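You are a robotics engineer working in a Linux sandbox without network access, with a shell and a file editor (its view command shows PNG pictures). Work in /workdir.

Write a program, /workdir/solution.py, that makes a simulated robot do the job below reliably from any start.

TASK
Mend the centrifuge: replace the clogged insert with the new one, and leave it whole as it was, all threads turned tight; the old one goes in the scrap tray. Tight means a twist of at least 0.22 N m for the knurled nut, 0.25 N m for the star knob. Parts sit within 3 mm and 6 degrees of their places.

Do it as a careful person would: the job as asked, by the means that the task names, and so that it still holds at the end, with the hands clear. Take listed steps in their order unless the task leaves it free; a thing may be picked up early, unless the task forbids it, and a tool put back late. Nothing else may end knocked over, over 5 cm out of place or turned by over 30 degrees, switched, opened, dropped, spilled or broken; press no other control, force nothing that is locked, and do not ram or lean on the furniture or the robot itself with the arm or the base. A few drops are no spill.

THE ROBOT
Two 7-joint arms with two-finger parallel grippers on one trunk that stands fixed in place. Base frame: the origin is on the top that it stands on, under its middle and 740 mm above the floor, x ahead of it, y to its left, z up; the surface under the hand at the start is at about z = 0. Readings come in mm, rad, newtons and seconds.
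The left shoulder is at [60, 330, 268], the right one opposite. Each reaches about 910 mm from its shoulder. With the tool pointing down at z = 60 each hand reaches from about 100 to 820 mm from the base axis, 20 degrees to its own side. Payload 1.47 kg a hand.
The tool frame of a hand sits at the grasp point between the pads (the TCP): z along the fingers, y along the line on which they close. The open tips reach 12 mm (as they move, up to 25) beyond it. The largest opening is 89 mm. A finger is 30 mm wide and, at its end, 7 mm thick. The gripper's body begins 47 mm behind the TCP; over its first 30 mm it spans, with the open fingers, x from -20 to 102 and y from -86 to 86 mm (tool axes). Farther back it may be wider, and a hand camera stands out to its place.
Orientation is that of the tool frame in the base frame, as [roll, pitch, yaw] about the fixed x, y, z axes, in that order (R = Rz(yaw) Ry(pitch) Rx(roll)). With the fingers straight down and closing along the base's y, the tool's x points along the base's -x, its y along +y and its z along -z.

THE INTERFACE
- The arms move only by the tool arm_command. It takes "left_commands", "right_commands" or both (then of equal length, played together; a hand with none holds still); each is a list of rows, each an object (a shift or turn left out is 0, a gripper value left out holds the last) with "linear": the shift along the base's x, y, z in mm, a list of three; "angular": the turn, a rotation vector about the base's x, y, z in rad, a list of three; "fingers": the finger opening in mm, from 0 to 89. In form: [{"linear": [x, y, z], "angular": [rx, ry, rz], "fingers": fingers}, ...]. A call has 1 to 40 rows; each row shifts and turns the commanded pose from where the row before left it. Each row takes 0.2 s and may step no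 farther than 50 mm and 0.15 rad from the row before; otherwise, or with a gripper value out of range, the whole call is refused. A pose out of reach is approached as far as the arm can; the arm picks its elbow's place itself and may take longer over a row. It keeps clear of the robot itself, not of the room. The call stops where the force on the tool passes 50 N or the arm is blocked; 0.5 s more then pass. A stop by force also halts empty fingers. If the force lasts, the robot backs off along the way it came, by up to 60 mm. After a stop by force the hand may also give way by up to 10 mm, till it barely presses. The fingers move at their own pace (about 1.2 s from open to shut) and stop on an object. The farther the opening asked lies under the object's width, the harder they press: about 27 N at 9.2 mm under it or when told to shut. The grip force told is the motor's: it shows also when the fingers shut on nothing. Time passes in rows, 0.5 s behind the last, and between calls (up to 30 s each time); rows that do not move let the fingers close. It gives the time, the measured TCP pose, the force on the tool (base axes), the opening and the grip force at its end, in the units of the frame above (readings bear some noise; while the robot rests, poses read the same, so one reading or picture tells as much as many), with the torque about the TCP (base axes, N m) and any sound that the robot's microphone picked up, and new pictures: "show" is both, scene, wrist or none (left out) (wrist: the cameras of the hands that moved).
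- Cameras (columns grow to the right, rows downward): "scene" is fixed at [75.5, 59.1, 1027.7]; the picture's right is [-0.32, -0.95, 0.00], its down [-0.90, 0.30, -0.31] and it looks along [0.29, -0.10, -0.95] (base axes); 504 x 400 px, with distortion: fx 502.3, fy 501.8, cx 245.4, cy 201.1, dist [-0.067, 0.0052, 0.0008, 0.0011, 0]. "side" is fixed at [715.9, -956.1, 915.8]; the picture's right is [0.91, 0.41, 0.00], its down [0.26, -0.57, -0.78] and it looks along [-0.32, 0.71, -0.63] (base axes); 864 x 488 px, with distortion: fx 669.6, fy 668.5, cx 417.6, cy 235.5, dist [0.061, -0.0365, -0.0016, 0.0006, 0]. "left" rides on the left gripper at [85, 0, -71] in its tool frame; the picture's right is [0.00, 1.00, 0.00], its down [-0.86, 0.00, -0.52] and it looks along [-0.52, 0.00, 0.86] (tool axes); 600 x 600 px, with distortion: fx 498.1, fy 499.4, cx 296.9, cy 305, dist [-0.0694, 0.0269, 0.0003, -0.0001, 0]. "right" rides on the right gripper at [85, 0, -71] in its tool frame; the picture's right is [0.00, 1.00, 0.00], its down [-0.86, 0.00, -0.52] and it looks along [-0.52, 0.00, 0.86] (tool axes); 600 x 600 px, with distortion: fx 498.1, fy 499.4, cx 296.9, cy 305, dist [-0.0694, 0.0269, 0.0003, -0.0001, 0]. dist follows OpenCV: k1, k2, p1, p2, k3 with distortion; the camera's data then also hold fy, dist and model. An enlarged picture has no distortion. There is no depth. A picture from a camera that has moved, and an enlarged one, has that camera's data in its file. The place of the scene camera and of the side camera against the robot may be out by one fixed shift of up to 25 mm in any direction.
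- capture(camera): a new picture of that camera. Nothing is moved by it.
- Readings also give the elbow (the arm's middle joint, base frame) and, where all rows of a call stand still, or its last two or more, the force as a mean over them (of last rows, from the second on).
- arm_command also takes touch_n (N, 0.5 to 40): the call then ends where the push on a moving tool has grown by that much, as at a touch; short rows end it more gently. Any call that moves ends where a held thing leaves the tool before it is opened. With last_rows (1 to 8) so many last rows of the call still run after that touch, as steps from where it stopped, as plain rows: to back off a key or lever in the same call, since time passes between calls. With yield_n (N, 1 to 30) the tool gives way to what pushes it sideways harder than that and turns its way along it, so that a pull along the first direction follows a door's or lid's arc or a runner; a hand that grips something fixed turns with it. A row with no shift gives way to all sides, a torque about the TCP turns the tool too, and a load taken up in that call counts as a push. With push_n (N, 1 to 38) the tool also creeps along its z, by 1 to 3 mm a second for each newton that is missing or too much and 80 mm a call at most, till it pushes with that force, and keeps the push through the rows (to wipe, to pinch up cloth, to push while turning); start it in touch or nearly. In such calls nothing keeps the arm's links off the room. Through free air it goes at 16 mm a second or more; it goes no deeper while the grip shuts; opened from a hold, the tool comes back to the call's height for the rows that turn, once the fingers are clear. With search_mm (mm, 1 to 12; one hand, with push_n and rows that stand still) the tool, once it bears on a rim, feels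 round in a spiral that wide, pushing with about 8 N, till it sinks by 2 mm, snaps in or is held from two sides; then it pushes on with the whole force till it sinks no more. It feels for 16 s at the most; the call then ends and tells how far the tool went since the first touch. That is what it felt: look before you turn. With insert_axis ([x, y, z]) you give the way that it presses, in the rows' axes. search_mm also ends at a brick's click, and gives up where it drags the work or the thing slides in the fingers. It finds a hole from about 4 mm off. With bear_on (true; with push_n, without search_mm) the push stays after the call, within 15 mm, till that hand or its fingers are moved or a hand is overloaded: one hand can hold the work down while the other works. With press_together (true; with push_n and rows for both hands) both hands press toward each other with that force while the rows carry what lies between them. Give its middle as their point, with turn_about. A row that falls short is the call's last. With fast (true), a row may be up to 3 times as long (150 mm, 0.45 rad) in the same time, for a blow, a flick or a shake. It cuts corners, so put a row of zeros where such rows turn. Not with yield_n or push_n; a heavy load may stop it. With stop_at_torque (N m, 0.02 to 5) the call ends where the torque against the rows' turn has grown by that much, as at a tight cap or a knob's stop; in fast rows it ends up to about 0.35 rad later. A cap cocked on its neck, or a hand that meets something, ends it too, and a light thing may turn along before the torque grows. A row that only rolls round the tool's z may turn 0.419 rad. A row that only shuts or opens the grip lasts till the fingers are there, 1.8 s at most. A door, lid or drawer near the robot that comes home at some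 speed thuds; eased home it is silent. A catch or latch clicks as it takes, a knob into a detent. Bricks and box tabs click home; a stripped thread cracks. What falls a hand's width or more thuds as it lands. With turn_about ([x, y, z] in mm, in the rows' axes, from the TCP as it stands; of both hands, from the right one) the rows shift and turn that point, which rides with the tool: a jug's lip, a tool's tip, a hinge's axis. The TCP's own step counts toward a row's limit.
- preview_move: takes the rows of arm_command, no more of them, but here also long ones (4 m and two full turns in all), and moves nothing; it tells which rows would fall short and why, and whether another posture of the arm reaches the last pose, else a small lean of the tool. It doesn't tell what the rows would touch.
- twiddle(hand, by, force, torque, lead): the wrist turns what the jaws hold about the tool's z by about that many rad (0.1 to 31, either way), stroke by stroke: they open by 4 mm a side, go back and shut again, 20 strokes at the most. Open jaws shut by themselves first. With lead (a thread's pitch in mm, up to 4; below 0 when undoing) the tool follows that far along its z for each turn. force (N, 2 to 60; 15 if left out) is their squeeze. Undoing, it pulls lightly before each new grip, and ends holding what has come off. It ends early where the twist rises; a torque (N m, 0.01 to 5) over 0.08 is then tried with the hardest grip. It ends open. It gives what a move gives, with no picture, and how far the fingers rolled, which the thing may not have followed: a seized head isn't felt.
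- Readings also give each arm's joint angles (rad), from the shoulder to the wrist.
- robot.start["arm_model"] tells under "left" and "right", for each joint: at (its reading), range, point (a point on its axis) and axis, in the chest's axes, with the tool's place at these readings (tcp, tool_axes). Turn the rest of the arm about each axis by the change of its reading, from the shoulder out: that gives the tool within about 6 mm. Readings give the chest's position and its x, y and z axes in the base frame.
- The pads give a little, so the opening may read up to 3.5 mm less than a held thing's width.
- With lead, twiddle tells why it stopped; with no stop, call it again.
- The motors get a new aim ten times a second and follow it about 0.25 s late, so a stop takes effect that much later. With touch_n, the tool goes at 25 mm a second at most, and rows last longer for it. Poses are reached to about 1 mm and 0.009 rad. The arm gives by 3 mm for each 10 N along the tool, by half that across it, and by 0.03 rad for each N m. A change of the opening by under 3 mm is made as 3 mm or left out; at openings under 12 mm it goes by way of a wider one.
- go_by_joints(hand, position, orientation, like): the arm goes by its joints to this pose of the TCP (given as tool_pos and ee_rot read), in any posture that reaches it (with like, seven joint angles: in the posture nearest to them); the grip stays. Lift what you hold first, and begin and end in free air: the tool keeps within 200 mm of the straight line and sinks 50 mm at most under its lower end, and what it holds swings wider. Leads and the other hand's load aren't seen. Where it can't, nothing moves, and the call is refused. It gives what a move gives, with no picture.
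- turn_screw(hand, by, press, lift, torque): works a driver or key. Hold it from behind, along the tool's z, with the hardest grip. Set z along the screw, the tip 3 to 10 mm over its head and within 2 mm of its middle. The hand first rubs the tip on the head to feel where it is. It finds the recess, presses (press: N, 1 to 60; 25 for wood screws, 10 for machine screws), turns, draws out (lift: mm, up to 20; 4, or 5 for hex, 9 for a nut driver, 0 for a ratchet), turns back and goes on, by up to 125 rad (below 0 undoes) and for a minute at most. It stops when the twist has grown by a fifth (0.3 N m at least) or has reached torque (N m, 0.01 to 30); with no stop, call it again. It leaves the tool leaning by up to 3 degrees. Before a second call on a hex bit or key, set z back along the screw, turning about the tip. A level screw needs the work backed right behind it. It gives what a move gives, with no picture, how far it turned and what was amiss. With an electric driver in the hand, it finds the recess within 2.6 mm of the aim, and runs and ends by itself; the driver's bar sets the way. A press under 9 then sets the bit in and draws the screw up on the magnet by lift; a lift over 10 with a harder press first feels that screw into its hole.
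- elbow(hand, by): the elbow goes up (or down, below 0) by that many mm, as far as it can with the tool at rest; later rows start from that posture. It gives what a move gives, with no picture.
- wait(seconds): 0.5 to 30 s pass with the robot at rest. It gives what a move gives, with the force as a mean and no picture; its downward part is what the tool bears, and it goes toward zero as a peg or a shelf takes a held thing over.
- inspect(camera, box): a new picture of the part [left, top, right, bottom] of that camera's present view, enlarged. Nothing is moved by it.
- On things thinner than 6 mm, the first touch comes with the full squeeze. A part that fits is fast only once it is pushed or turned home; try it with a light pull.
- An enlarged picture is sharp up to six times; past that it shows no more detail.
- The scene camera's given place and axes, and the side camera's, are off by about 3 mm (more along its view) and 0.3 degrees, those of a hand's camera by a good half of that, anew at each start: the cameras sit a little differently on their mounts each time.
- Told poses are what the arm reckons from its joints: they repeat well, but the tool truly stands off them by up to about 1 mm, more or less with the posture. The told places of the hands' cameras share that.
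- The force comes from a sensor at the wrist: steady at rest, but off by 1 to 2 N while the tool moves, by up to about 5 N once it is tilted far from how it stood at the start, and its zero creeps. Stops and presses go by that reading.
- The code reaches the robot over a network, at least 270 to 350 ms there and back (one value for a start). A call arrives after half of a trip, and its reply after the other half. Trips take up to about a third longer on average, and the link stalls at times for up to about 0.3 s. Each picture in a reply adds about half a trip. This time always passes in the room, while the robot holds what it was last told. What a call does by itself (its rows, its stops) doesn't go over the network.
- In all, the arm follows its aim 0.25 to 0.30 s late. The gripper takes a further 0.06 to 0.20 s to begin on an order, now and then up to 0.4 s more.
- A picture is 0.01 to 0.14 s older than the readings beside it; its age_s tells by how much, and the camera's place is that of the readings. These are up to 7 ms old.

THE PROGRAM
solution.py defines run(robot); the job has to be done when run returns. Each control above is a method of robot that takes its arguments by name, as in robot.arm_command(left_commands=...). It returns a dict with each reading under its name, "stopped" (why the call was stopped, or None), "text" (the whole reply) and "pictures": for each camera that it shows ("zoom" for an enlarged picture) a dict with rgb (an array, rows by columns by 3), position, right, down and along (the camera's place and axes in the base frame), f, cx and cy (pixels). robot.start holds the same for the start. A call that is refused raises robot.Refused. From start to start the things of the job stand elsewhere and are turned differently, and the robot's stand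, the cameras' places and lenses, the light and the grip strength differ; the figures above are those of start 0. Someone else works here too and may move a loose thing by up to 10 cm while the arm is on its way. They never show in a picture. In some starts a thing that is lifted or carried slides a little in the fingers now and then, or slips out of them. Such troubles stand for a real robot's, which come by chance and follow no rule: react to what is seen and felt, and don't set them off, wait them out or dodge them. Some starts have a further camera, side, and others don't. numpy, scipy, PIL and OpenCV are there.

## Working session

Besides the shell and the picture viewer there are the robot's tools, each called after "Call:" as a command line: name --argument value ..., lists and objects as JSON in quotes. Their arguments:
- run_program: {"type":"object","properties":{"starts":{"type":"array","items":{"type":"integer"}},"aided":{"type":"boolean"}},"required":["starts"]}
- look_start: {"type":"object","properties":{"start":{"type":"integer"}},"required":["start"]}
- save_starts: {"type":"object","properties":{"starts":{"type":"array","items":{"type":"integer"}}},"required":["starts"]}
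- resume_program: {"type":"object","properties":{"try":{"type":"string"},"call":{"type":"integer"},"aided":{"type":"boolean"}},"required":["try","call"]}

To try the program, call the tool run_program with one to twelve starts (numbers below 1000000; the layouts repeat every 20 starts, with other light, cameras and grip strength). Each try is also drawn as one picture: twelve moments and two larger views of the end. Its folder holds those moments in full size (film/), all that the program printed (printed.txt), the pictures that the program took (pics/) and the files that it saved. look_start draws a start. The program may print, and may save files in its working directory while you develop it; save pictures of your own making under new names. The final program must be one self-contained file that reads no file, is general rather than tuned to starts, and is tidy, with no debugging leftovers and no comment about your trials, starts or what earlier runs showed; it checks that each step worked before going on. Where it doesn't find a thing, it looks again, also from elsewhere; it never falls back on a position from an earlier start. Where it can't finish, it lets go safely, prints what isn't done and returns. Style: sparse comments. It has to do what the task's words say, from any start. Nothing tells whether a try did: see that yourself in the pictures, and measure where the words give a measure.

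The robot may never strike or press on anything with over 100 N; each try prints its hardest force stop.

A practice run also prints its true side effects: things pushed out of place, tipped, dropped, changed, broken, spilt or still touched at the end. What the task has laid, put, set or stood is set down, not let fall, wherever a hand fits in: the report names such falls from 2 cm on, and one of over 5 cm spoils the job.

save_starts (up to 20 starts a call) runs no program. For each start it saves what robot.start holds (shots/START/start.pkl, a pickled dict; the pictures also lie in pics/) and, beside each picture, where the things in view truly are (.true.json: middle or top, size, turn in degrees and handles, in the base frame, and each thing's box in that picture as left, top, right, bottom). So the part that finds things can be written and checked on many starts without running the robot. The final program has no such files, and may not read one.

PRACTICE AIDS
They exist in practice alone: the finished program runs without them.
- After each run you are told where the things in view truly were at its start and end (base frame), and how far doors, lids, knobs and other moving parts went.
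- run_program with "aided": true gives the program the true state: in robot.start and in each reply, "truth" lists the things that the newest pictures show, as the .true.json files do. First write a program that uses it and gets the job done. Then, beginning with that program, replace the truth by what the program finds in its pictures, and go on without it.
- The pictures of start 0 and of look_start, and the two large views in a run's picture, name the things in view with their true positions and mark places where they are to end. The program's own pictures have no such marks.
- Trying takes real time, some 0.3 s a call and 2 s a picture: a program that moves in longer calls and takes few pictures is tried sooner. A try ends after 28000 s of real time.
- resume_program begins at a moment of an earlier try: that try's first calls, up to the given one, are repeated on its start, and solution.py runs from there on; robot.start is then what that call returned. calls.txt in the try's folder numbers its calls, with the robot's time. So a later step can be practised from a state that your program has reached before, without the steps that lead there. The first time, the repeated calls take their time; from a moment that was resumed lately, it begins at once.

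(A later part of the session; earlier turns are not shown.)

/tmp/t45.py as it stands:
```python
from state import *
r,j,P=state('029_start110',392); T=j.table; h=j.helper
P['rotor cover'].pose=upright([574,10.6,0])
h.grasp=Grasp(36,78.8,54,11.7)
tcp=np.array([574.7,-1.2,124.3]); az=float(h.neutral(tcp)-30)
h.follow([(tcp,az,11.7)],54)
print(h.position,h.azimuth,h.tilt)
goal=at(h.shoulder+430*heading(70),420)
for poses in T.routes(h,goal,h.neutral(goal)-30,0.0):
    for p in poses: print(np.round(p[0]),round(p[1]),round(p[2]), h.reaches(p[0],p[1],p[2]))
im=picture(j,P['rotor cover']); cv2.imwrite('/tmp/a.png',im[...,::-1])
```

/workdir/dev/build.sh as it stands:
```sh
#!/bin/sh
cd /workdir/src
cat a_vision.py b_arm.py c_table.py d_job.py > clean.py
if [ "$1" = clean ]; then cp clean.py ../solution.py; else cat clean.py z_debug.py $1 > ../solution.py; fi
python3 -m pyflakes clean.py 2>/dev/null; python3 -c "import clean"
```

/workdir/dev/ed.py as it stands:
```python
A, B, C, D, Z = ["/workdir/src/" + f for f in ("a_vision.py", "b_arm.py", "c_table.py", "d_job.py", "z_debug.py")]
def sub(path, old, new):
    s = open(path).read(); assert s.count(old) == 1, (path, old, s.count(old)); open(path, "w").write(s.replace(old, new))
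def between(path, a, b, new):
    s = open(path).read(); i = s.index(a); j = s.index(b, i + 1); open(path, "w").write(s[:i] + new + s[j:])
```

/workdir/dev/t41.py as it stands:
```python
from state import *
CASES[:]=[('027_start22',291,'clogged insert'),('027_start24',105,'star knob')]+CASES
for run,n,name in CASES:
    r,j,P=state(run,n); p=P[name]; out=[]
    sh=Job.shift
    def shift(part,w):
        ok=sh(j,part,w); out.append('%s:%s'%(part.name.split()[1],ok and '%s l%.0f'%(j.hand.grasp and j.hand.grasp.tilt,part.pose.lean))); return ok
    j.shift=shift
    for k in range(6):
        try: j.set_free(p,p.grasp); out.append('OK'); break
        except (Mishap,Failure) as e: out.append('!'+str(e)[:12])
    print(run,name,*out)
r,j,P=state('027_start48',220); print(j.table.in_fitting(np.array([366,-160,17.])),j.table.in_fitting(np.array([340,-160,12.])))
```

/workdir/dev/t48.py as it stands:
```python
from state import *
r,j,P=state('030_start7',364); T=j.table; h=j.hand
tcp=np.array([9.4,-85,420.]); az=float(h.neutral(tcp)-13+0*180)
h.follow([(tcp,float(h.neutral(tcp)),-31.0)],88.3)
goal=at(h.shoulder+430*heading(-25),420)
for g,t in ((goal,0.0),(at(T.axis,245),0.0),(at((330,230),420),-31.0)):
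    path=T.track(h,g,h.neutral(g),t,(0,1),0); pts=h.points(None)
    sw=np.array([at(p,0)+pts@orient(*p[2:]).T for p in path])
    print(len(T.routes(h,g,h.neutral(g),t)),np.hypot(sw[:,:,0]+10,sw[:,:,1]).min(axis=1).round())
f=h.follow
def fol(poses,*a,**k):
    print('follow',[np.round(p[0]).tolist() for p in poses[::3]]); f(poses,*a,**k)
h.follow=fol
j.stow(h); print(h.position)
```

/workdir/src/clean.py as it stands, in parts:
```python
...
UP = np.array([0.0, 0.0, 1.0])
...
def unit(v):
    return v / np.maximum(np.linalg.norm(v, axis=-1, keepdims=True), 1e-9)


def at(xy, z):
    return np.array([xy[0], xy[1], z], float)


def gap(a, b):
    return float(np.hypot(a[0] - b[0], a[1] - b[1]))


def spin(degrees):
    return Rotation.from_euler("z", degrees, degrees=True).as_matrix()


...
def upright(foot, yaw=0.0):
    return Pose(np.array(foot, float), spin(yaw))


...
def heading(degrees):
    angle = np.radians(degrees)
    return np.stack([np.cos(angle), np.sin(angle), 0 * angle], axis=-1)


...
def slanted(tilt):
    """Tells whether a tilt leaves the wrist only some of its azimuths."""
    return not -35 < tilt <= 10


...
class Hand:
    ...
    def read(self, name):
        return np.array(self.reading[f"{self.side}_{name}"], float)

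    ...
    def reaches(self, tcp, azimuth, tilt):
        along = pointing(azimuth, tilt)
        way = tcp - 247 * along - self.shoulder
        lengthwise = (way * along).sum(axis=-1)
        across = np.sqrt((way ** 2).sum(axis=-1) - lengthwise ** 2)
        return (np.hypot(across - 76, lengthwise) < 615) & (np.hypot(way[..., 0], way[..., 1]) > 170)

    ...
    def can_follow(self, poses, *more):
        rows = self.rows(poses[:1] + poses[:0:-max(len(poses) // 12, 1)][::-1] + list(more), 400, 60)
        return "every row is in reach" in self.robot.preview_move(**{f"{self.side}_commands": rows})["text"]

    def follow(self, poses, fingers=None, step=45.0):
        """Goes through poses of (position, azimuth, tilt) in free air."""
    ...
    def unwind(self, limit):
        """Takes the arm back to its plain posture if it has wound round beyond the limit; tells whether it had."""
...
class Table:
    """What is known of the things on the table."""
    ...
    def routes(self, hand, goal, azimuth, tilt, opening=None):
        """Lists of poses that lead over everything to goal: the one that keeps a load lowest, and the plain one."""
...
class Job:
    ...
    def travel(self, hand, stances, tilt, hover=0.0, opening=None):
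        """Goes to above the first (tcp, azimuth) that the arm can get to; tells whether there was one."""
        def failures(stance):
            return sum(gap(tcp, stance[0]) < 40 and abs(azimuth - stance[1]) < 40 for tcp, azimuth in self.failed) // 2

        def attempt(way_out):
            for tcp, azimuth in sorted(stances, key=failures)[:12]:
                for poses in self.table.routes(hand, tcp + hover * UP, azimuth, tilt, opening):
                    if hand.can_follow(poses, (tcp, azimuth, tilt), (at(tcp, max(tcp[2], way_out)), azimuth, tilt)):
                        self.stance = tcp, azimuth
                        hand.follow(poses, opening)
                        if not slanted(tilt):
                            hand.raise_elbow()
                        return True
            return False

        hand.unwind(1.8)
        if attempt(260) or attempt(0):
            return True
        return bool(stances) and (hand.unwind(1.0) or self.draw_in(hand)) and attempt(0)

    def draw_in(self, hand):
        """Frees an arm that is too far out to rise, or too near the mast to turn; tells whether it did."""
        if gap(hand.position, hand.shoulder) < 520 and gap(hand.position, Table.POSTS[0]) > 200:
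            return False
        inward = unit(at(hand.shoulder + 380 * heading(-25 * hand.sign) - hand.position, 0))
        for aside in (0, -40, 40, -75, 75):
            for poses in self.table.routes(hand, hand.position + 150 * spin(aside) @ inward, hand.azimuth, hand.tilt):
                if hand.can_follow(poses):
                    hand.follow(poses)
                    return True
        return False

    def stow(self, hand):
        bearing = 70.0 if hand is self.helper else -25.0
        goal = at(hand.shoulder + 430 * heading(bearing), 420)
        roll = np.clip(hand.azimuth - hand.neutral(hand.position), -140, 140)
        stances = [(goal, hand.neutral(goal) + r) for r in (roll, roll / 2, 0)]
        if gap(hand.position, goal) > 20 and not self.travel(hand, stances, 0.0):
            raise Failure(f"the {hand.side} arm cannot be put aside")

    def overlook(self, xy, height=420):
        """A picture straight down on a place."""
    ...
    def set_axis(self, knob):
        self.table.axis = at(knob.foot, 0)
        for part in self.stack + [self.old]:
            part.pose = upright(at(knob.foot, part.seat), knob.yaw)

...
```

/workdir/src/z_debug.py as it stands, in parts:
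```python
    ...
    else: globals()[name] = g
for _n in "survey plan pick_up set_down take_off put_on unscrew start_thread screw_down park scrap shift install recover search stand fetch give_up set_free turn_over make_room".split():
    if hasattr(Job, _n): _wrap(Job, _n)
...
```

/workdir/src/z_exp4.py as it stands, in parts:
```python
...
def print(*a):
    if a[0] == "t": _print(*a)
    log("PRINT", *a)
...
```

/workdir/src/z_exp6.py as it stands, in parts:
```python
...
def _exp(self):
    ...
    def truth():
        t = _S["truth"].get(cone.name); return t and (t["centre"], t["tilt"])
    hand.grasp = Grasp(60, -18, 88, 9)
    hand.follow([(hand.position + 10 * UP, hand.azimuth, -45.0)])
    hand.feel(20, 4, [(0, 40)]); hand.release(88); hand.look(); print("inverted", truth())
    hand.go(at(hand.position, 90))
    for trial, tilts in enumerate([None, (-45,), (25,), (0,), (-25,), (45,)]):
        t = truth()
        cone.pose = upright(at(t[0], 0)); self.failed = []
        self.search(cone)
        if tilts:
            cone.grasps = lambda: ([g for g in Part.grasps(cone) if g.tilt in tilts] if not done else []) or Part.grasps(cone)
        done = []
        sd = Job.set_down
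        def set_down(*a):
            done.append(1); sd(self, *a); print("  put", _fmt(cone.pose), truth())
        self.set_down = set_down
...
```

```bash
cd /workdir/src; sed -i 's/cone.pose = upright(at(t\[0\], 0)); self.failed/cone.pose = upright(at(hand.position, 0)); self.failed/' z_exp6.py; cd ../dev; ./build.sh z_exp6.py
```

```text
(no output)
```

Call:
resume_program --try "030_start2" --call 377 --aided true

```text
start 2: the program ran to its end; ended at 1211 s after 452 calls; force stops 0; side effects: none; picture: runs/033_start2/film.png
truly, at the start (base frame, mm): new insert middle [216.0, 128.0, 27.0], turned -12.0 degrees; outer cover middle [320.0, 100.0, 99.0], turned -90.0 degrees; star knob middle [320.0, 100.0, 180.0], turned -90.0 degrees; scrap tray top [166.0, -114.0, 4.0], turned -94.0 degrees
truly, at the end (base frame, mm): new insert middle [214.0, 131.0, 27.0], turned -15.0 degrees; separator cone middle [330.0, -91.0, 11.0], turned -49.0 degrees; rotor cover middle [324.0, -249.0, 42.0], turned -120.0 degrees; outer cover middle [402.0, -350.0, 71.0], turned 6.0 degrees; knurled nut middle [474.0, 76.0, 7.0], turned -20.0 degrees; star knob middle [450.0, -124.0, 11.0], turned -32.0 degrees; clogged insert middle [321.0, 100.0, 67.0], turned -89.0 degrees; scrap tray top [164.0, -114.0, 4.0], turned -95.0 degrees; scrap tray middle [164.0, -114.0, 15.0], turned -95.0 degrees; rotor liner box middle [610.0, -320.0, 35.0], turned -76.0 degrees
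inverted None
the separator cone is not where it was; looking again
  put P([348.43, -77.94, 0.0] y-34 l0 s0.89) ([347.0, -79.0, 11.0], 0)
0 None stands ([347.0, -79.0, 11.0], 0) 1 860.1
flipped ([335.0, -80.0, 11.0], 180)
  put P([335.36, -64.52, 0.0] y-120 l0 s0.80) ([333.0, -65.0, 11.0], 0)
1 (-45,) stands ([333.0, -65.0, 11.0], 0) 1 954.4
flipped ([310.0, -62.0, 11.0], 180)
the right arm did not arrive; looking again
no view of the table can be reached; looking again
no view of the table can be reached; looking again
no view of the table can be reached; looking again
no view of the table can be reached; looking again
no view of the table can be reached; looking again
no view of the table can be reached; looking again
no view of the table can be reached; looking again
no view of the table can be reached; looking again
no view of the table can be reached; looking again
no view of the table can be reached; looking again
no view of the table can be reached; looking again
no view of the table can be reached; looking again
no view of the table can be reached; looking again
Stopped: no view of the table can be reached. Not done: take off the star knob, take off the outer cover, take off the thrust collar, take off the knurled nut, take off the rotor cover, take off the separator cone, scrap the clogged insert, fit the new insert, fit the separator cone, fit the rotor cover, fit the knurled nut, fit the thrust collar, fit the outer cover, fit the star knob
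t 1208.7
```

```bash
cd /workdir/runs; awk '$1>=985' 033_start2/log.txt | grep -v "! \|fallen\|truth" | cut -c1-300 | head -64
```

```text
986 #124   r send<follow<go 2 [340.1, -63.9, 89.8] q7 157 F [-0.8, -1.2, 1.5] Tz 0.11 w 69.9 0.0  
986 #124 > search separator cone
1001 #125   r send<feel<unwind 19 [339.7, -63.7, 450.7] q7 70 F [-1.1, -0.8, 1.3] Tz 0.06 w 69.9 0.1  
1004 #126   JOINTS None [ 45. -10.  -1.  91.  -0. 100.   0.]
1007 #128   r send<follow<attempt 7 [314.2, -88.8, 419.8] q7 1 q [45, -48, -1, 136, -1] F [-0.6, -1.0, 0.8] Tz 0.03 w 88.8 0.1  
1007 #128 < travel right -31.0 = True
1008 #129   r send<rest<overlook 3 [314.3, -88.7, 419.9] q7 1 F [-0.6, -1.0, 0.9] Tz 0.03 w 88.8 0.0  
1014 #132   r send<follow<attempt 14 [248.2, -47.7, 241.8] q7 -3 q [54, -51, 3, 167, 5] F [-0.1, -1.2, 1.2] Tz 0.05 w 88.8 0.0  
1014 #132 < travel right -31.0 = True
1016 #133   r send<rest<overlook 3 [248.3, -47.7, 242.0] q7 -3 F [-0.1, -1.3, 1.2] Tz 0.05 w 88.8 0.1  
1019 #136   r send<follow<attempt 6 [327.6, -122.7, 241.8] q7 -1 q [38, -52, -1, 167, 0] F [0.0, -1.1, 1.0] Tz 0.07 w 88.8 0.0  
1019 #136 < travel right -31.0 = True
1020 #137   r send<rest<overlook 3 [327.5, -122.5, 241.7] q7 -1 F [0.0, -1.2, 1.0] Tz 0.07 w 88.8 0.0  
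1020 #138 < examine separator cone [312.3, -58.8, 11.0] = P([311.4, -59.78, 22.14] y180 l179 s0.95)
1020 #138 > park separator cone
1020 #138 > set_free separator cone G(30 12.4 t45)
1020 #138 > shift separator cone G(30 12.4 t45)
1020 #138 > pick_up right separator cone G(60 -18.0 t25) 8
1026 #140   r send<follow<attempt 10 [313.3, -58.4, 119.9] q7 10 q [38, 9, 6, 124, 5] F [-0.8, -1.4, -0.7] Tz -0.01 w 88.8 0.1  
1026 #140 < travel right 25 40.1 88 = True
1029 #141   r send<feel<pick_up 3 [313.2, -58.3, 67.9] q7 10 F [-0.5, -0.8, -0.4] Tz 0.02 w 88.8 0.0  
1029 #142    sight CONE P([311.1, -61.57, 22.34] y180 l180 s0.85) d [-0.3, -1.79, 0.2]
1032 #143   r send<settle<pick_up 2 [312.9, -60.9, 67.6] q7 9 F [-0.7, -1.2, -0.3] Tz 0.0 w 88.8 0.1  
1034 #144   r send<feel<pick_up 2 [312.6, -61.0, 28.4] q7 9 F [-0.9, -1.0, -0.5] Tz 0.02 w 88.8 0.0  
1036 #145   r send<fingers<close_on 1 [312.5, -61.1, 28.6] q7 9 F [-0.7, -1.0, -0.2] Tz 0.01 w 59.6 25.7  
1038 #146   r send<follow<go 6 [312.7, -60.8, 70.1] q7 9 F [-0.5, -0.9, -1.2] Tz 0.01 w 59.6 25.4  
1038 #147    sight_load CONE P([311.15, -62.13, 63.76] y180 l180 s0.79) d [-0.15, -0.86, -0.09]
1038 #147 < pick_up = True
1038 #147 > stand right G(30 12.4 t45)
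1038 #147 > set_down right
1045 #149   r send<follow<attempt 14 [346.3, -78.4, 62.5] q7 -21 q [11, 43, 29, 170, 3] F [-0.2, -1.7, 0.5] Tz 0.13 w 59.6 25.3  
1045 #149 < travel right -58.0 30 = True
1045 #150    sight_load CONE P([351.9, -73.78, 59.72] y141 l97 s0.71) d [0.83, 0.88, -0.0]
1050 #151   r send<feel<set_down 12 [346.4, -78.3, 32.0] q7 -23 F [-0.2, -1.6, 1.7] Tz 0.12 w 59.6 25.8 stopped in row 10 (right hand): the force on the tool changed by as much as was asked; the 
1052 #152   r send<tip_load<set_down 1 [346.4, -78.3, 31.9] q7 -23 F [-0.2, -1.6, 1.0] Tz 0.12 w 59.6 9.1  
1055 #153   r send<tip_load<set_down 8 [328.1, -93.1, 27.3] q7 -70 F [-1.2, -2.6, 9.4] Tz 0.14 w 59.6 8.9  
1057 #154   r send<fingers<release 1 [328.0, -93.3, 27.3] q7 -70 F [0.0, -2.0, 1.0] Tz 0.19 w 88.0 0.1  
1057 #155    sight CONE P([331.95, -90.45, 0.0] y142 l0 s0.87) d [-1.72, -1.98, 0.0]
1060 #156   r send<follow<go 3 [328.5, -93.4, 52.9] q7 -69 F [-0.5, -1.9, 1.0] Tz 0.11 w 88.0 0.1  
1060 #156 > recover separator cone
1061 #157   r send<fingers<back_off 1 [328.5, -93.2, 52.9] q7 -69 F [-0.5, -1.8, 1.0] Tz 0.11 w 88.0 0.0  
1062 #158   r send<feel<back_off 2 [328.5, -93.2, 52.9] q7 -69 F [-0.4, -1.8, 0.9] Tz 0.11 w 88.0 0.0  
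1063 #159   r send<settle<back_off 9 [331.0, -97.1, 52.8] q7 -68 F [-0.2, -1.5, 1.1] Tz 0.1 w 88.0 0.0  
1064 #160   r send<settle<back_off 8 [331.0, -97.1, 52.8] q7 -68 F [-0.3, -1.5, 1.2] Tz 0.1 w 88.0 0.2  
1064 #160 > search separator cone
1064 #161   preview right hand would fall short: row 1, 2, 3, 4, 5, 6, 7, 8, 9, 10, 11, 12, 13, 14 (row 1: the arm would meet the robot's body; short by 92.0 mm and 0.0 rad; another posture of the arm reaches the last pose)
1064 #162   preview right hand would fall short: row 1, 2, 3, 4, 5, 6, 7, 8, 9, 10, 11, 12, 13, 14 (row 1: the arm would meet the robot's body; short by 91.0 mm and 0.0 rad; another posture of the arm reaches the last pose)
1064 #163   preview right hand would fall short: row 1, 2, 3, 4, 5, 6, 7, 8, 9, 10, 11, 12, 13, 14 (row 1: the arm would meet the robot's body; short by 91.0 mm and 0.0 rad; another posture of the arm reaches the last pose)
1064 #164   preview right hand would fall short: row 1, 2, 3, 4, 5, 6, 7, 8, 9, 10, 11, 12, 13, 14 (row 1: the arm would meet the robot's body; short by 103.0 mm and 0.0 rad; another posture of the arm reaches the last pose)
1064 #165   preview right hand would fall short: row 1, 2, 3, 4, 5, 6, 7, 8, 9, 10, 11, 12, 13, 14 (row 1: the arm would meet the robot's body; short by 103.0 mm and 0.0 rad; another posture of the arm reaches the last pose)
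1064 #166   preview right hand would fall short: row 1, 2, 3, 4, 5, 6, 7, 8, 9, 10, 11, 12, 13, 14 (row 1: the arm would meet the robot's body; short by 99.0 mm and 0.0 rad; another posture of the arm reaches the last pose)
1064 #167   preview right hand would fall short: row 1, 2, 3, 4, 5, 6, 7, 8, 9, 10, 11, 12, 13, 14, 15 (row 1: the arm would meet the robot's body; short by 125.0 mm and 0.0 rad; another posture of the arm reaches the last pose)
1064 #168   preview right hand would fall short: row 1, 2, 3, 4, 5, 6, 7, 8, 9, 10, 11, 12, 13, 14, 15 (row 1: the arm would meet the robot's body; short by 118.0 mm and 0.0 rad; another posture of the arm reaches the last pose)
1064 #169   preview right hand would fall short: row 1, 2, 3, 4, 5, 6, 7, 8, 9, 10, 11, 12, 13, 14, 15, 16, 17, 18 (row 1: the arm would meet the robot's body; short by 104.0 mm and 0.0 rad; another posture of the arm reaches the last pose)
1064 #170   preview right hand would fall short: row 1, 2, 3, 4, 5, 6, 7, 8, 9, 10, 11, 12, 13, 14 (row 1: the arm would meet the robot's body; short by 92.0 mm and 0.0 rad; another posture of the arm reaches the last pose)
1064 #171   preview right hand would fall short: row 1, 2, 3, 4, 5, 6, 7, 8, 9, 10, 11, 12, 13, 14 (row 1: the arm would meet the robot's body; short by 91.0 mm and 0.0 rad; another posture of the arm reaches the last pose)
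1064 #172   preview right hand would fall short: row 1, 2, 3, 4, 5, 6, 7, 8, 9, 10, 11, 12, 13, 14 (row 1: the arm would meet the robot's body; short by 91.0 mm and 0.0 rad; another posture of the arm reaches the last pose)
1064 #173   preview right hand would fall short: row 1, 2, 3, 4, 5, 6, 7, 8, 9, 10, 11, 12, 13, 14 (row 1: the arm would meet the robot's body; short by 103.0 mm and 0.0 rad; another posture of the arm reaches the last pose)
1064 #174   preview right hand would fall short: row 1, 2, 3, 4, 5, 6, 7, 8, 9, 10, 11, 12, 13, 14 (row 1: the arm would meet the robot's body; short by 103.0 mm and 0.0 rad; another posture of the arm reaches the last pose)
1064 #175   preview right hand would fall short: row 1, 2, 3, 4, 5, 6, 7, 8, 9, 10, 11, 12, 13, 14 (row 1: the arm would meet the robot's body; short by 99.0 mm and 0.0 rad; another posture of the arm reaches the last pose)
1064 #176   preview right hand would fall short: row 1, 2, 3, 4, 5, 6, 7, 8, 9, 10, 11, 12, 13, 14, 15 (row 1: the arm would meet the robot's body; short by 125.0 mm and 0.0 rad; another posture of the arm reaches the last pose)
1064 #177   preview right hand would fall short: row 1, 2, 3, 4, 5, 6, 7, 8, 9, 10, 11, 12, 13, 14, 15 (row 1: the arm would meet the robot's body; short by 118.0 mm and 0.0 rad; another posture of the arm reaches the last pose)
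1064 #178   preview right hand would fall short: row 1, 2, 3, 4, 5, 6, 7, 8, 9, 10, 11, 12, 13, 14, 15, 16, 17, 18 (row 1: the arm would meet the robot's body; short by 104.0 mm and 0.0 rad; another posture of the arm reaches the last pose)
1064 #178 < travel right -31.0 = False
```

```bash
cd /workdir/dev; cat > x1.py <<'E'
from ed import *
between(D,'''    def draw_in(self, hand):''','''    def stow(self''','''    def work_free(self, hand):
        """Frees an arm that is too folded or stretched to rise, or too near the mast to turn; tells whether it did."""
        here, azimuth, tilt = hand.position, hand.azimuth, hand.tilt
        ways = [[(here + 15 * UP, azimuth, 0.7 * tilt), (here + 120 * UP, azimuth, 0.0)]] * slanted(tilt)
        if gap(here, hand.shoulder) > 520 or gap(here, Table.POSTS[0]) < 200:
            inward = unit(at(hand.shoulder + 380 * heading(-25 * hand.sign) - here, 0))
            for aside in (0, -40, 40, -75, 75):
                ways += self.table.routes(hand, here + 150 * spin(aside) @ inward, azimuth, tilt)
        way = next((poses for poses in ways if hand.can_follow(poses)), None)
        if way:
            hand.follow(way)
        return bool(way)

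''')
sub(D,'self.draw_in(hand)','self.work_free(hand)')
sub(B,'way[..., 1]) > 170)','way[..., 1]) > 190)')
E
python3 x1.py; ./build.sh; python3 t45.py | grep follow; python3 t48.py | tail -3; python3 mock.py | grep "FAIL\|sum\|Error"; python3 t41.py;  cat t42.py | head -30
```

```text
follow [[575.0, -1.0, 139.0]]
follow [[9.0, -85.0, 420.0], [85.0, -89.0, 420.0], [156.0, -116.0, 420.0]]
follow [[156.0, -116.0, 420.0], [229.0, -124.0, 420.0], [304.0, -156.0, 420.0], [370.0, -213.0, 420.0], [418.0, -285.0, 420.0], [446.0, -367.0, 420.0], [455.0, -454.0, 420.0]]
[ 449.71234843 -511.72585255  420.        ]
sum 30.5 time 475 cpu 5 [0, 1, 2, 3, 4, 5, 6, 7, 8, 9, 10, 11, 12, 13, 14, 15, 16, 17, 18, 19]
027_start22 clogged insert insert:False knob:0 l0 insert:False !there is no  insert:False !there is no  insert:False !there is no  insert:-29.251258743051537 l90 insert:-58.0 l0 OK
027_start24 star knob knob:False !there is no  knob:False !there is no  knob:False !there is no  knob:False !there is no  knob:False !there is no  knob:False !there is no 
025_start3 new insert insert:False collar:0 l0 insert:False !there is no  insert:False !there is no  insert:-58.0 l0 OK
025_start6 rotor cover cover:False cover:0 l0 cover:0.34358345052976347 l90 cover:0.0 l90 cover:False nut:0 l0 !the rotor co cover:False !there is no  cover:-58.0 l0 OK
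025_start7 clogged insert insert:False collar:False cover:0 l0 insert:45.0 l0 OK
025_start9 outer cover cover:False !there is no  cover:0.00807172779265386 l90 cover:-44.999999999999964 l0 OK
025_start13 rotor cover cover:False !there is no  cover:False !there is no  cover:False !there is no  cover:45.0 l90 cover:-58.0 l0 OK
025_start2 star knob knob:False !there is no  knob:-45.07933399324631 l90 knob:-44.99999999999998 l0 OK
025_start5 rotor cover cover:False !there is no  cover:False !there is no  cover:-44.322002603875795 l0 OK
025_start16 separator cone cone:5.620556171161444 l0 OK
025_start16 clogged insert insert:False cover:0 l0 insert:-58.0 l0 OK
True False
from mock import *
from multiprocessing import Pool
L=[]
for s in range(20):
    r,j=make(s); L.append((j.table.axis.copy(),j.new.pose.foot-j.table.axis,j.table.tray.foot-j.table.axis))
def one(seed):
    rng=np.random.default_rng(seed); s=seed%20
    r,j=make(s); T=j.table; ax=T.axis
    for _ in range(500):
        new=ax+L[rng.integers(20)][1]+at(rng.normal(0,20,2),0); tray=ax+L[rng.integers(20)][2]+at(rng.normal(0,20,2),0)
        R=Relief(T.fixed*(T.fixed!=60)*(T.fixed!=100))
        for x,y,rad in T.POSTS: R.lift(Relief.within((x,y),rad),600)
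        R.lift(Relief.within((50,0),46),125)
        if R.clearance(at(new,1)[None])>32+20 and R.clearance(at(tray,1)[None])>100 and gap(new,tray)>150 and new[0]>150 and tray[0]>150 and new[1]<370 and tray[1]>-500: break
    j.new.pose=upright(new); T.tray=upright(tray,rng.uniform(0,90))
    j.recover=lambda part,trouble:[j.back_off(j.hand),j.helper.load and j.stand(j.helper,part.grasp),j.stow(j.helper)]
    import io,contextlib
    out=io.StringIO()
    try:
        with contextlib.redirect_stdout(out):
            j.stow(j.helper); j.over_spindle(j.stack[0],T.axis,55); j.plan()
            for verb,step,part in j.steps: j.persist(step,part)
            j.stow(j.hand)
    except (Mishap,Failure) as e: return seed,'FAIL',verb,part.name,str(e),ax.round(),new.round(),tray.round()
    return seed,'ok',out.getvalue().count('\n'),round(r.t)
if __name__=='__main__':
    res=Pool(2).map(one,range(200))
    for x in res:
        if x[1]!='ok' or x[2]: print(*x)
    print(len(res),sum(x[1]=='ok' for x in res))Traceback (most recent call last):
  File "/workdir/dev/t45.py", line 22, in <module>
    j.stow(h); print(h.position)
    ~~~~~~^^^
  File "/workdir/src/clean.py", line 1258, in stow
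    raise Failure(f"the {hand.side} arm cannot be put aside")
clean.Failure: the left arm cannot be put aside
```

```bash
cd /workdir/dev; cat > x1.py <<'E'
from ed import *
sub(D,'''        return bool(stances) and (hand.unwind(1.0) or self.work_free(hand)) and attempt(0)
''','''        return any((hand.unwind(1.0) or self.work_free(hand)) and attempt(0) for _ in range(2 if stances else 0))
''')
E
python3 x1.py; ./build.sh; python3 t45.py | grep follow; python3 t48.py | tail -1; time python3 t42.py
```

```text
follow [[575.0, -1.0, 139.0]]
follow [[575.0, -1.0, 288.0], [523.0, 54.0, 330.0], [469.0, 105.0, 330.0]]
follow [[469.0, 105.0, 330.0], [500.0, 188.0, 340.0], [515.0, 276.0, 351.0], [513.0, 365.0, 361.0], [493.0, 452.0, 372.0], [457.0, 534.0, 382.0], [405.0, 606.0, 392.0], [339.0, 667.0, 403.0], [263.0, 713.0, 413.0]]
[ 449.71234843 -511.72585255  420.        ]
200 200
real	7m40.383s
user	14m47.152s
sys	0m8.010s
```

```bash
cd /workdir/src; cat > z_exp7.py <<'E'


def _exp(self):
    hand, T = self.hand, self.table
    self.set_axis(upright([321.6, 100.35, 0])); T.tray = upright([167, -112, 0], 86); self.new.pose = upright([215, 131, 0])
    self.stow(self.helper)
    for az in (-141.0, -135.0):
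        for poses in ([(np.array([313, -60, 300.0]), az, 0.0)], [(np.array([313, -60, 70.0]), az, 25.0)], [(np.array([346, -78, 62.0]), az, -58.0)],
                  [(np.array([346, -78, 34.0]), az, -58.0)], [(np.array([328, -93, 30.0]), az, -58.0)], [(np.array([328, -93, 62.0]), az, -58.0)], [(np.array([328, -93, 100.0]), az, -58.0)]):
            try: hand.follow(poses)
            except Mishap as e: print(e)
            print(hand.position, np.degrees(hand.read("joint angles")).round())
        try: self.overlook((330, -90)); print("out", hand.position)
        except Mishap as e: print(e)
Job.run = _exp
E
cd ../dev; ./build.sh z_exp7.py
```

```text
(no output)
```

Call:
run_program --starts '[2]' --aided true

```text
start 2: the program ran to its end; ended at 56 s after 27 calls; force stops 0; side effects: none; picture: runs/034_start2/film.png
truly, at the start (base frame, mm): new insert middle [216.0, 128.0, 27.0], turned -12.0 degrees; outer cover middle [320.0, 100.0, 99.0], turned -90.0 degrees; star knob middle [320.0, 100.0, 180.0], turned -90.0 degrees; scrap tray top [166.0, -114.0, 4.0], turned -94.0 degrees
truly, at the end (base frame, mm): new insert middle [216.0, 128.0, 27.0], turned -12.0 degrees; outer cover middle [320.0, 100.0, 99.0], turned -90.0 degrees; star knob middle [320.0, 100.0, 180.0], turned -90.0 degrees; scrap tray top [166.0, -114.0, 4.0], turned -94.0 degrees; scrap tray middle [166.0, -114.0, 15.0], turned -94.0 degrees
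[311.9 -59.4 299.4] [ 20. -23.  23. 126.   9.  76.  -0.]
[313.6 -60.1  69.8] [ 20.  16.  26. 125.  -4.  65.  10.]
[345.3 -77.9  62.9] [ 12.  44.  30. 169.   7. -87. -20.]
[345.2 -77.6  33.9] [ 14.  52.  26. 165.   4. -92. -22.]
[328.4 -93.5  30.7] [ 96.  67. -41. 169.   5. -92.  51.]
[328.1 -92.5  61.6] [ 98.  59. -47. 173.  -1. -89.  48.]
[328.1 -92.9 100. ] [106.  48. -61. 178.  -9. -81.  44.]
out [ 303.2 -113.7  419.5]
[313.  -59.8 299.8] [ 108.   30.  -88.   97. -150.  -83.  151.]
[313.7 -60.4  69.5] [  82.   61.  -61.   93. -137.  -83.  144.]
[345.4 -78.3  62.8] [ 91.  58. -50. 168. -11. -92.  41.]
[345.2 -77.7  33. ] [ 87.  65. -43. 164.  -5. -95.  41.]
the right arm did not arrive
[333.8 -87.5  32.5] [ 49.  50. -10. 167.  -6. -95.   5.]
[328.3 -94.   61.4] [ 49.  41. -12. 172.  -8. -92.   4.]
[327.6 -92.3 100.2] [ 50.  25. -14. 178. -10. -81.   3.]
out [ 303.1 -113.8  419.9]
The centrifuge is mended.
t 55.2
```

```bash
cd /workdir/src; sed -i 's/for az in (-141.0, -135.0):/for az in (-143.0, -146.0, -150.0, -158.0):/; s/        try: self.overlook((330, -90))/        hand.unwind(0.0) if 0 else None\n        try: self.overlook((330, -90))/; s/^        for poses in (\[/        hand.unwind(0.0)\n        for poses in ([/; s/, \[(np.array(\[328, -93, 100.0\]), az, -58.0)\]):/):/' z_exp7.py; sed -i 's/set_free turn_over make_room"/set_free turn_over make_room work_free"/' z_debug.py; cd ../dev; ./build.sh z_exp7.py
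```

```text
(no output)
```

Call:
run_program --starts '[2]' --aided true

```text
start 2: the program ran to its end; ended at 137 s after 58 calls; force stops 0; side effects: none; picture: runs/035_start2/film.png
truly, at the start (base frame, mm): new insert middle [216.0, 128.0, 27.0], turned -12.0 degrees; outer cover middle [320.0, 100.0, 99.0], turned -90.0 degrees; star knob middle [320.0, 100.0, 180.0], turned -90.0 degrees; scrap tray top [166.0, -114.0, 4.0], turned -94.0 degrees
truly, at the end (base frame, mm): new insert middle [216.0, 128.0, 27.0], turned -12.0 degrees; outer cover middle [320.0, 100.0, 99.0], turned -90.0 degrees; star knob middle [320.0, 100.0, 180.0], turned -90.0 degrees; scrap tray top [153.0, -122.0, 4.0], turned -97.0 degrees; scrap tray middle [153.0, -122.0, 15.0], turned -97.0 degrees
[312.5 -59.7 300.3] [ 41. -21.   5. 126.   2.  75.   8.]
[313.7 -59.6  69.8] [ 40.  15.   5. 125.   2.  65.   7.]
[344.8 -78.6  62.1] [ 19.  42.  26. 169.  11. -88. -14.]
[346.3 -78.1  33.9] [ 21.  50.  23. 165.   8. -92. -15.]
[328.2 -92.4  31.1] [100.  68. -42. 170.   7. -89.  55.]
[328.3 -93.3  61.2] [102.  60. -49. 174.   2. -86.  52.]
out [ 302.6 -114.1  420.1]
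[313.4 -59.8 299.3] [ 108.   35.  -93.   98. -145.  -85.  158.]
[312.1 -60.2  70.4] [  81.   62.  -63.   95. -132.  -85.  150.]
[345.7 -77.3  61.7] [ 123.  -28.  -91.  168. -163.   49.  144.]
[347.  -78.4  34.1] [ 138.  -30. -107.  167. -168.   56.  146.]
[327.8 -92.3  30.2] [ 135.  -28. -105.  171. -169.   57.  148.]
[328.3 -93.5  62. ] [ 114.  -27.  -83.  172. -164.   50.  145.]
out [ 303.2 -113.8  418.9]
[312.6 -59.9 299.9] [ 41. -21.   5. 126.   2.  75.  16.]
[313.6 -60.2  69.5] [ 39.  14.   4. 126.   5.  64.  11.]
[345.3 -77.7  62.8] [100.  46. -40. 171.  14. -72.  41.]
[345.8 -78.3  33.4] [ 97.  55. -36. 168.  16. -76.  46.]
[328.6 -92.6  30.9] [ 81.  51. -20. 169.  21. -85.  33.]
[327.7 -93.   61.1] [ 82.  41. -22. 173.  21. -81.  29.]
out [338.4 -83.2 420.5]
[313.3 -59.5 299.2] [ 109.   36.  -95.   98. -144.  -86.  168.]
[313.  -59.7  70.6] [  80.   61.  -62.   97. -129.  -85.  158.]
[345.4 -79.   61.5] [ 156.    3. -103.  164. -143.   42.  172.]
[346.2 -77.8  34.7] [ 157.  -20. -111.  165. -146.   61.  157.]
[329.2 -92.3  29.8] [ 153.  -22. -107.  169. -147.   64.  157.]
[327.  -93.4  61.5] [ 125.  -23.  -80.  172. -143.   59.  151.]
out [ 303.2 -113.9  419.4]
The centrifuge is mended.
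t 135.9
```

```bash
cd /workdir/runs; grep "work_free\|preview\|JOINTS\|PRINT" 035_start2/log.txt | cut -c1-220 | head -40
```

```text
12 #5   JOINTS None [ 36. -10.   2.  91.   0.  99.  -0.]
67 #25   JOINTS None [ 43. -11.  -2.  91.  -0.  99.   0.]
76 #31   JOINTS None [ 42. -10.  -1.  91.  -0. 100.   0.]
89 #38   preview right hand would fall short: row 3, 4, 5, 6, 7, 8, 9, 10, 11, 12, 13, 14, 15 (row 3: the arm would meet the robot's body; short by 34.0 mm and 0.052 rad; another posture of the arm reaches the last pose)
132 #52   JOINTS None [ 43. -11.  -1.  92.  -0.  99.   0.]
```

```bash
cd /workdir; ls; ls runs | tail -20; cat dev/build.sh; wc -l src/*.py
```

```text
dev
log.txt
pics
runs
shots
solution.py
src
start0
t0.py
029_start94
029_start98
029_start99
030_start0
030_start1
030_start10
030_start11
030_start2
030_start3
030_start4
030_start5
030_start6
030_start7
030_start8
030_start9
031_start2
032_start2
033_start2
034_start2
035_start2
#!/bin/sh
cd /workdir/src
cat a_vision.py b_arm.py c_table.py d_job.py > clean.py
if [ "$1" = clean ]; then cp clean.py ../solution.py; else cat clean.py z_debug.py $1 > ../solution.py; fi
python3 -m pyflakes clean.py 2>/dev/null; python3 -c "import clean"
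   512 src/a_vision.py
   287 src/b_arm.py
   361 src/c_table.py
  1798 src/clean.py
   638 src/d_job.py
    98 src/z_debug.py
    55 src/z_exp.py
    77 src/z_exp2.py
    46 src/z_exp3.py
    46 src/z_exp4.py
    52 src/z_exp5.py
    37 src/z_exp6.py
    17 src/z_exp7.py
  4024 total
```

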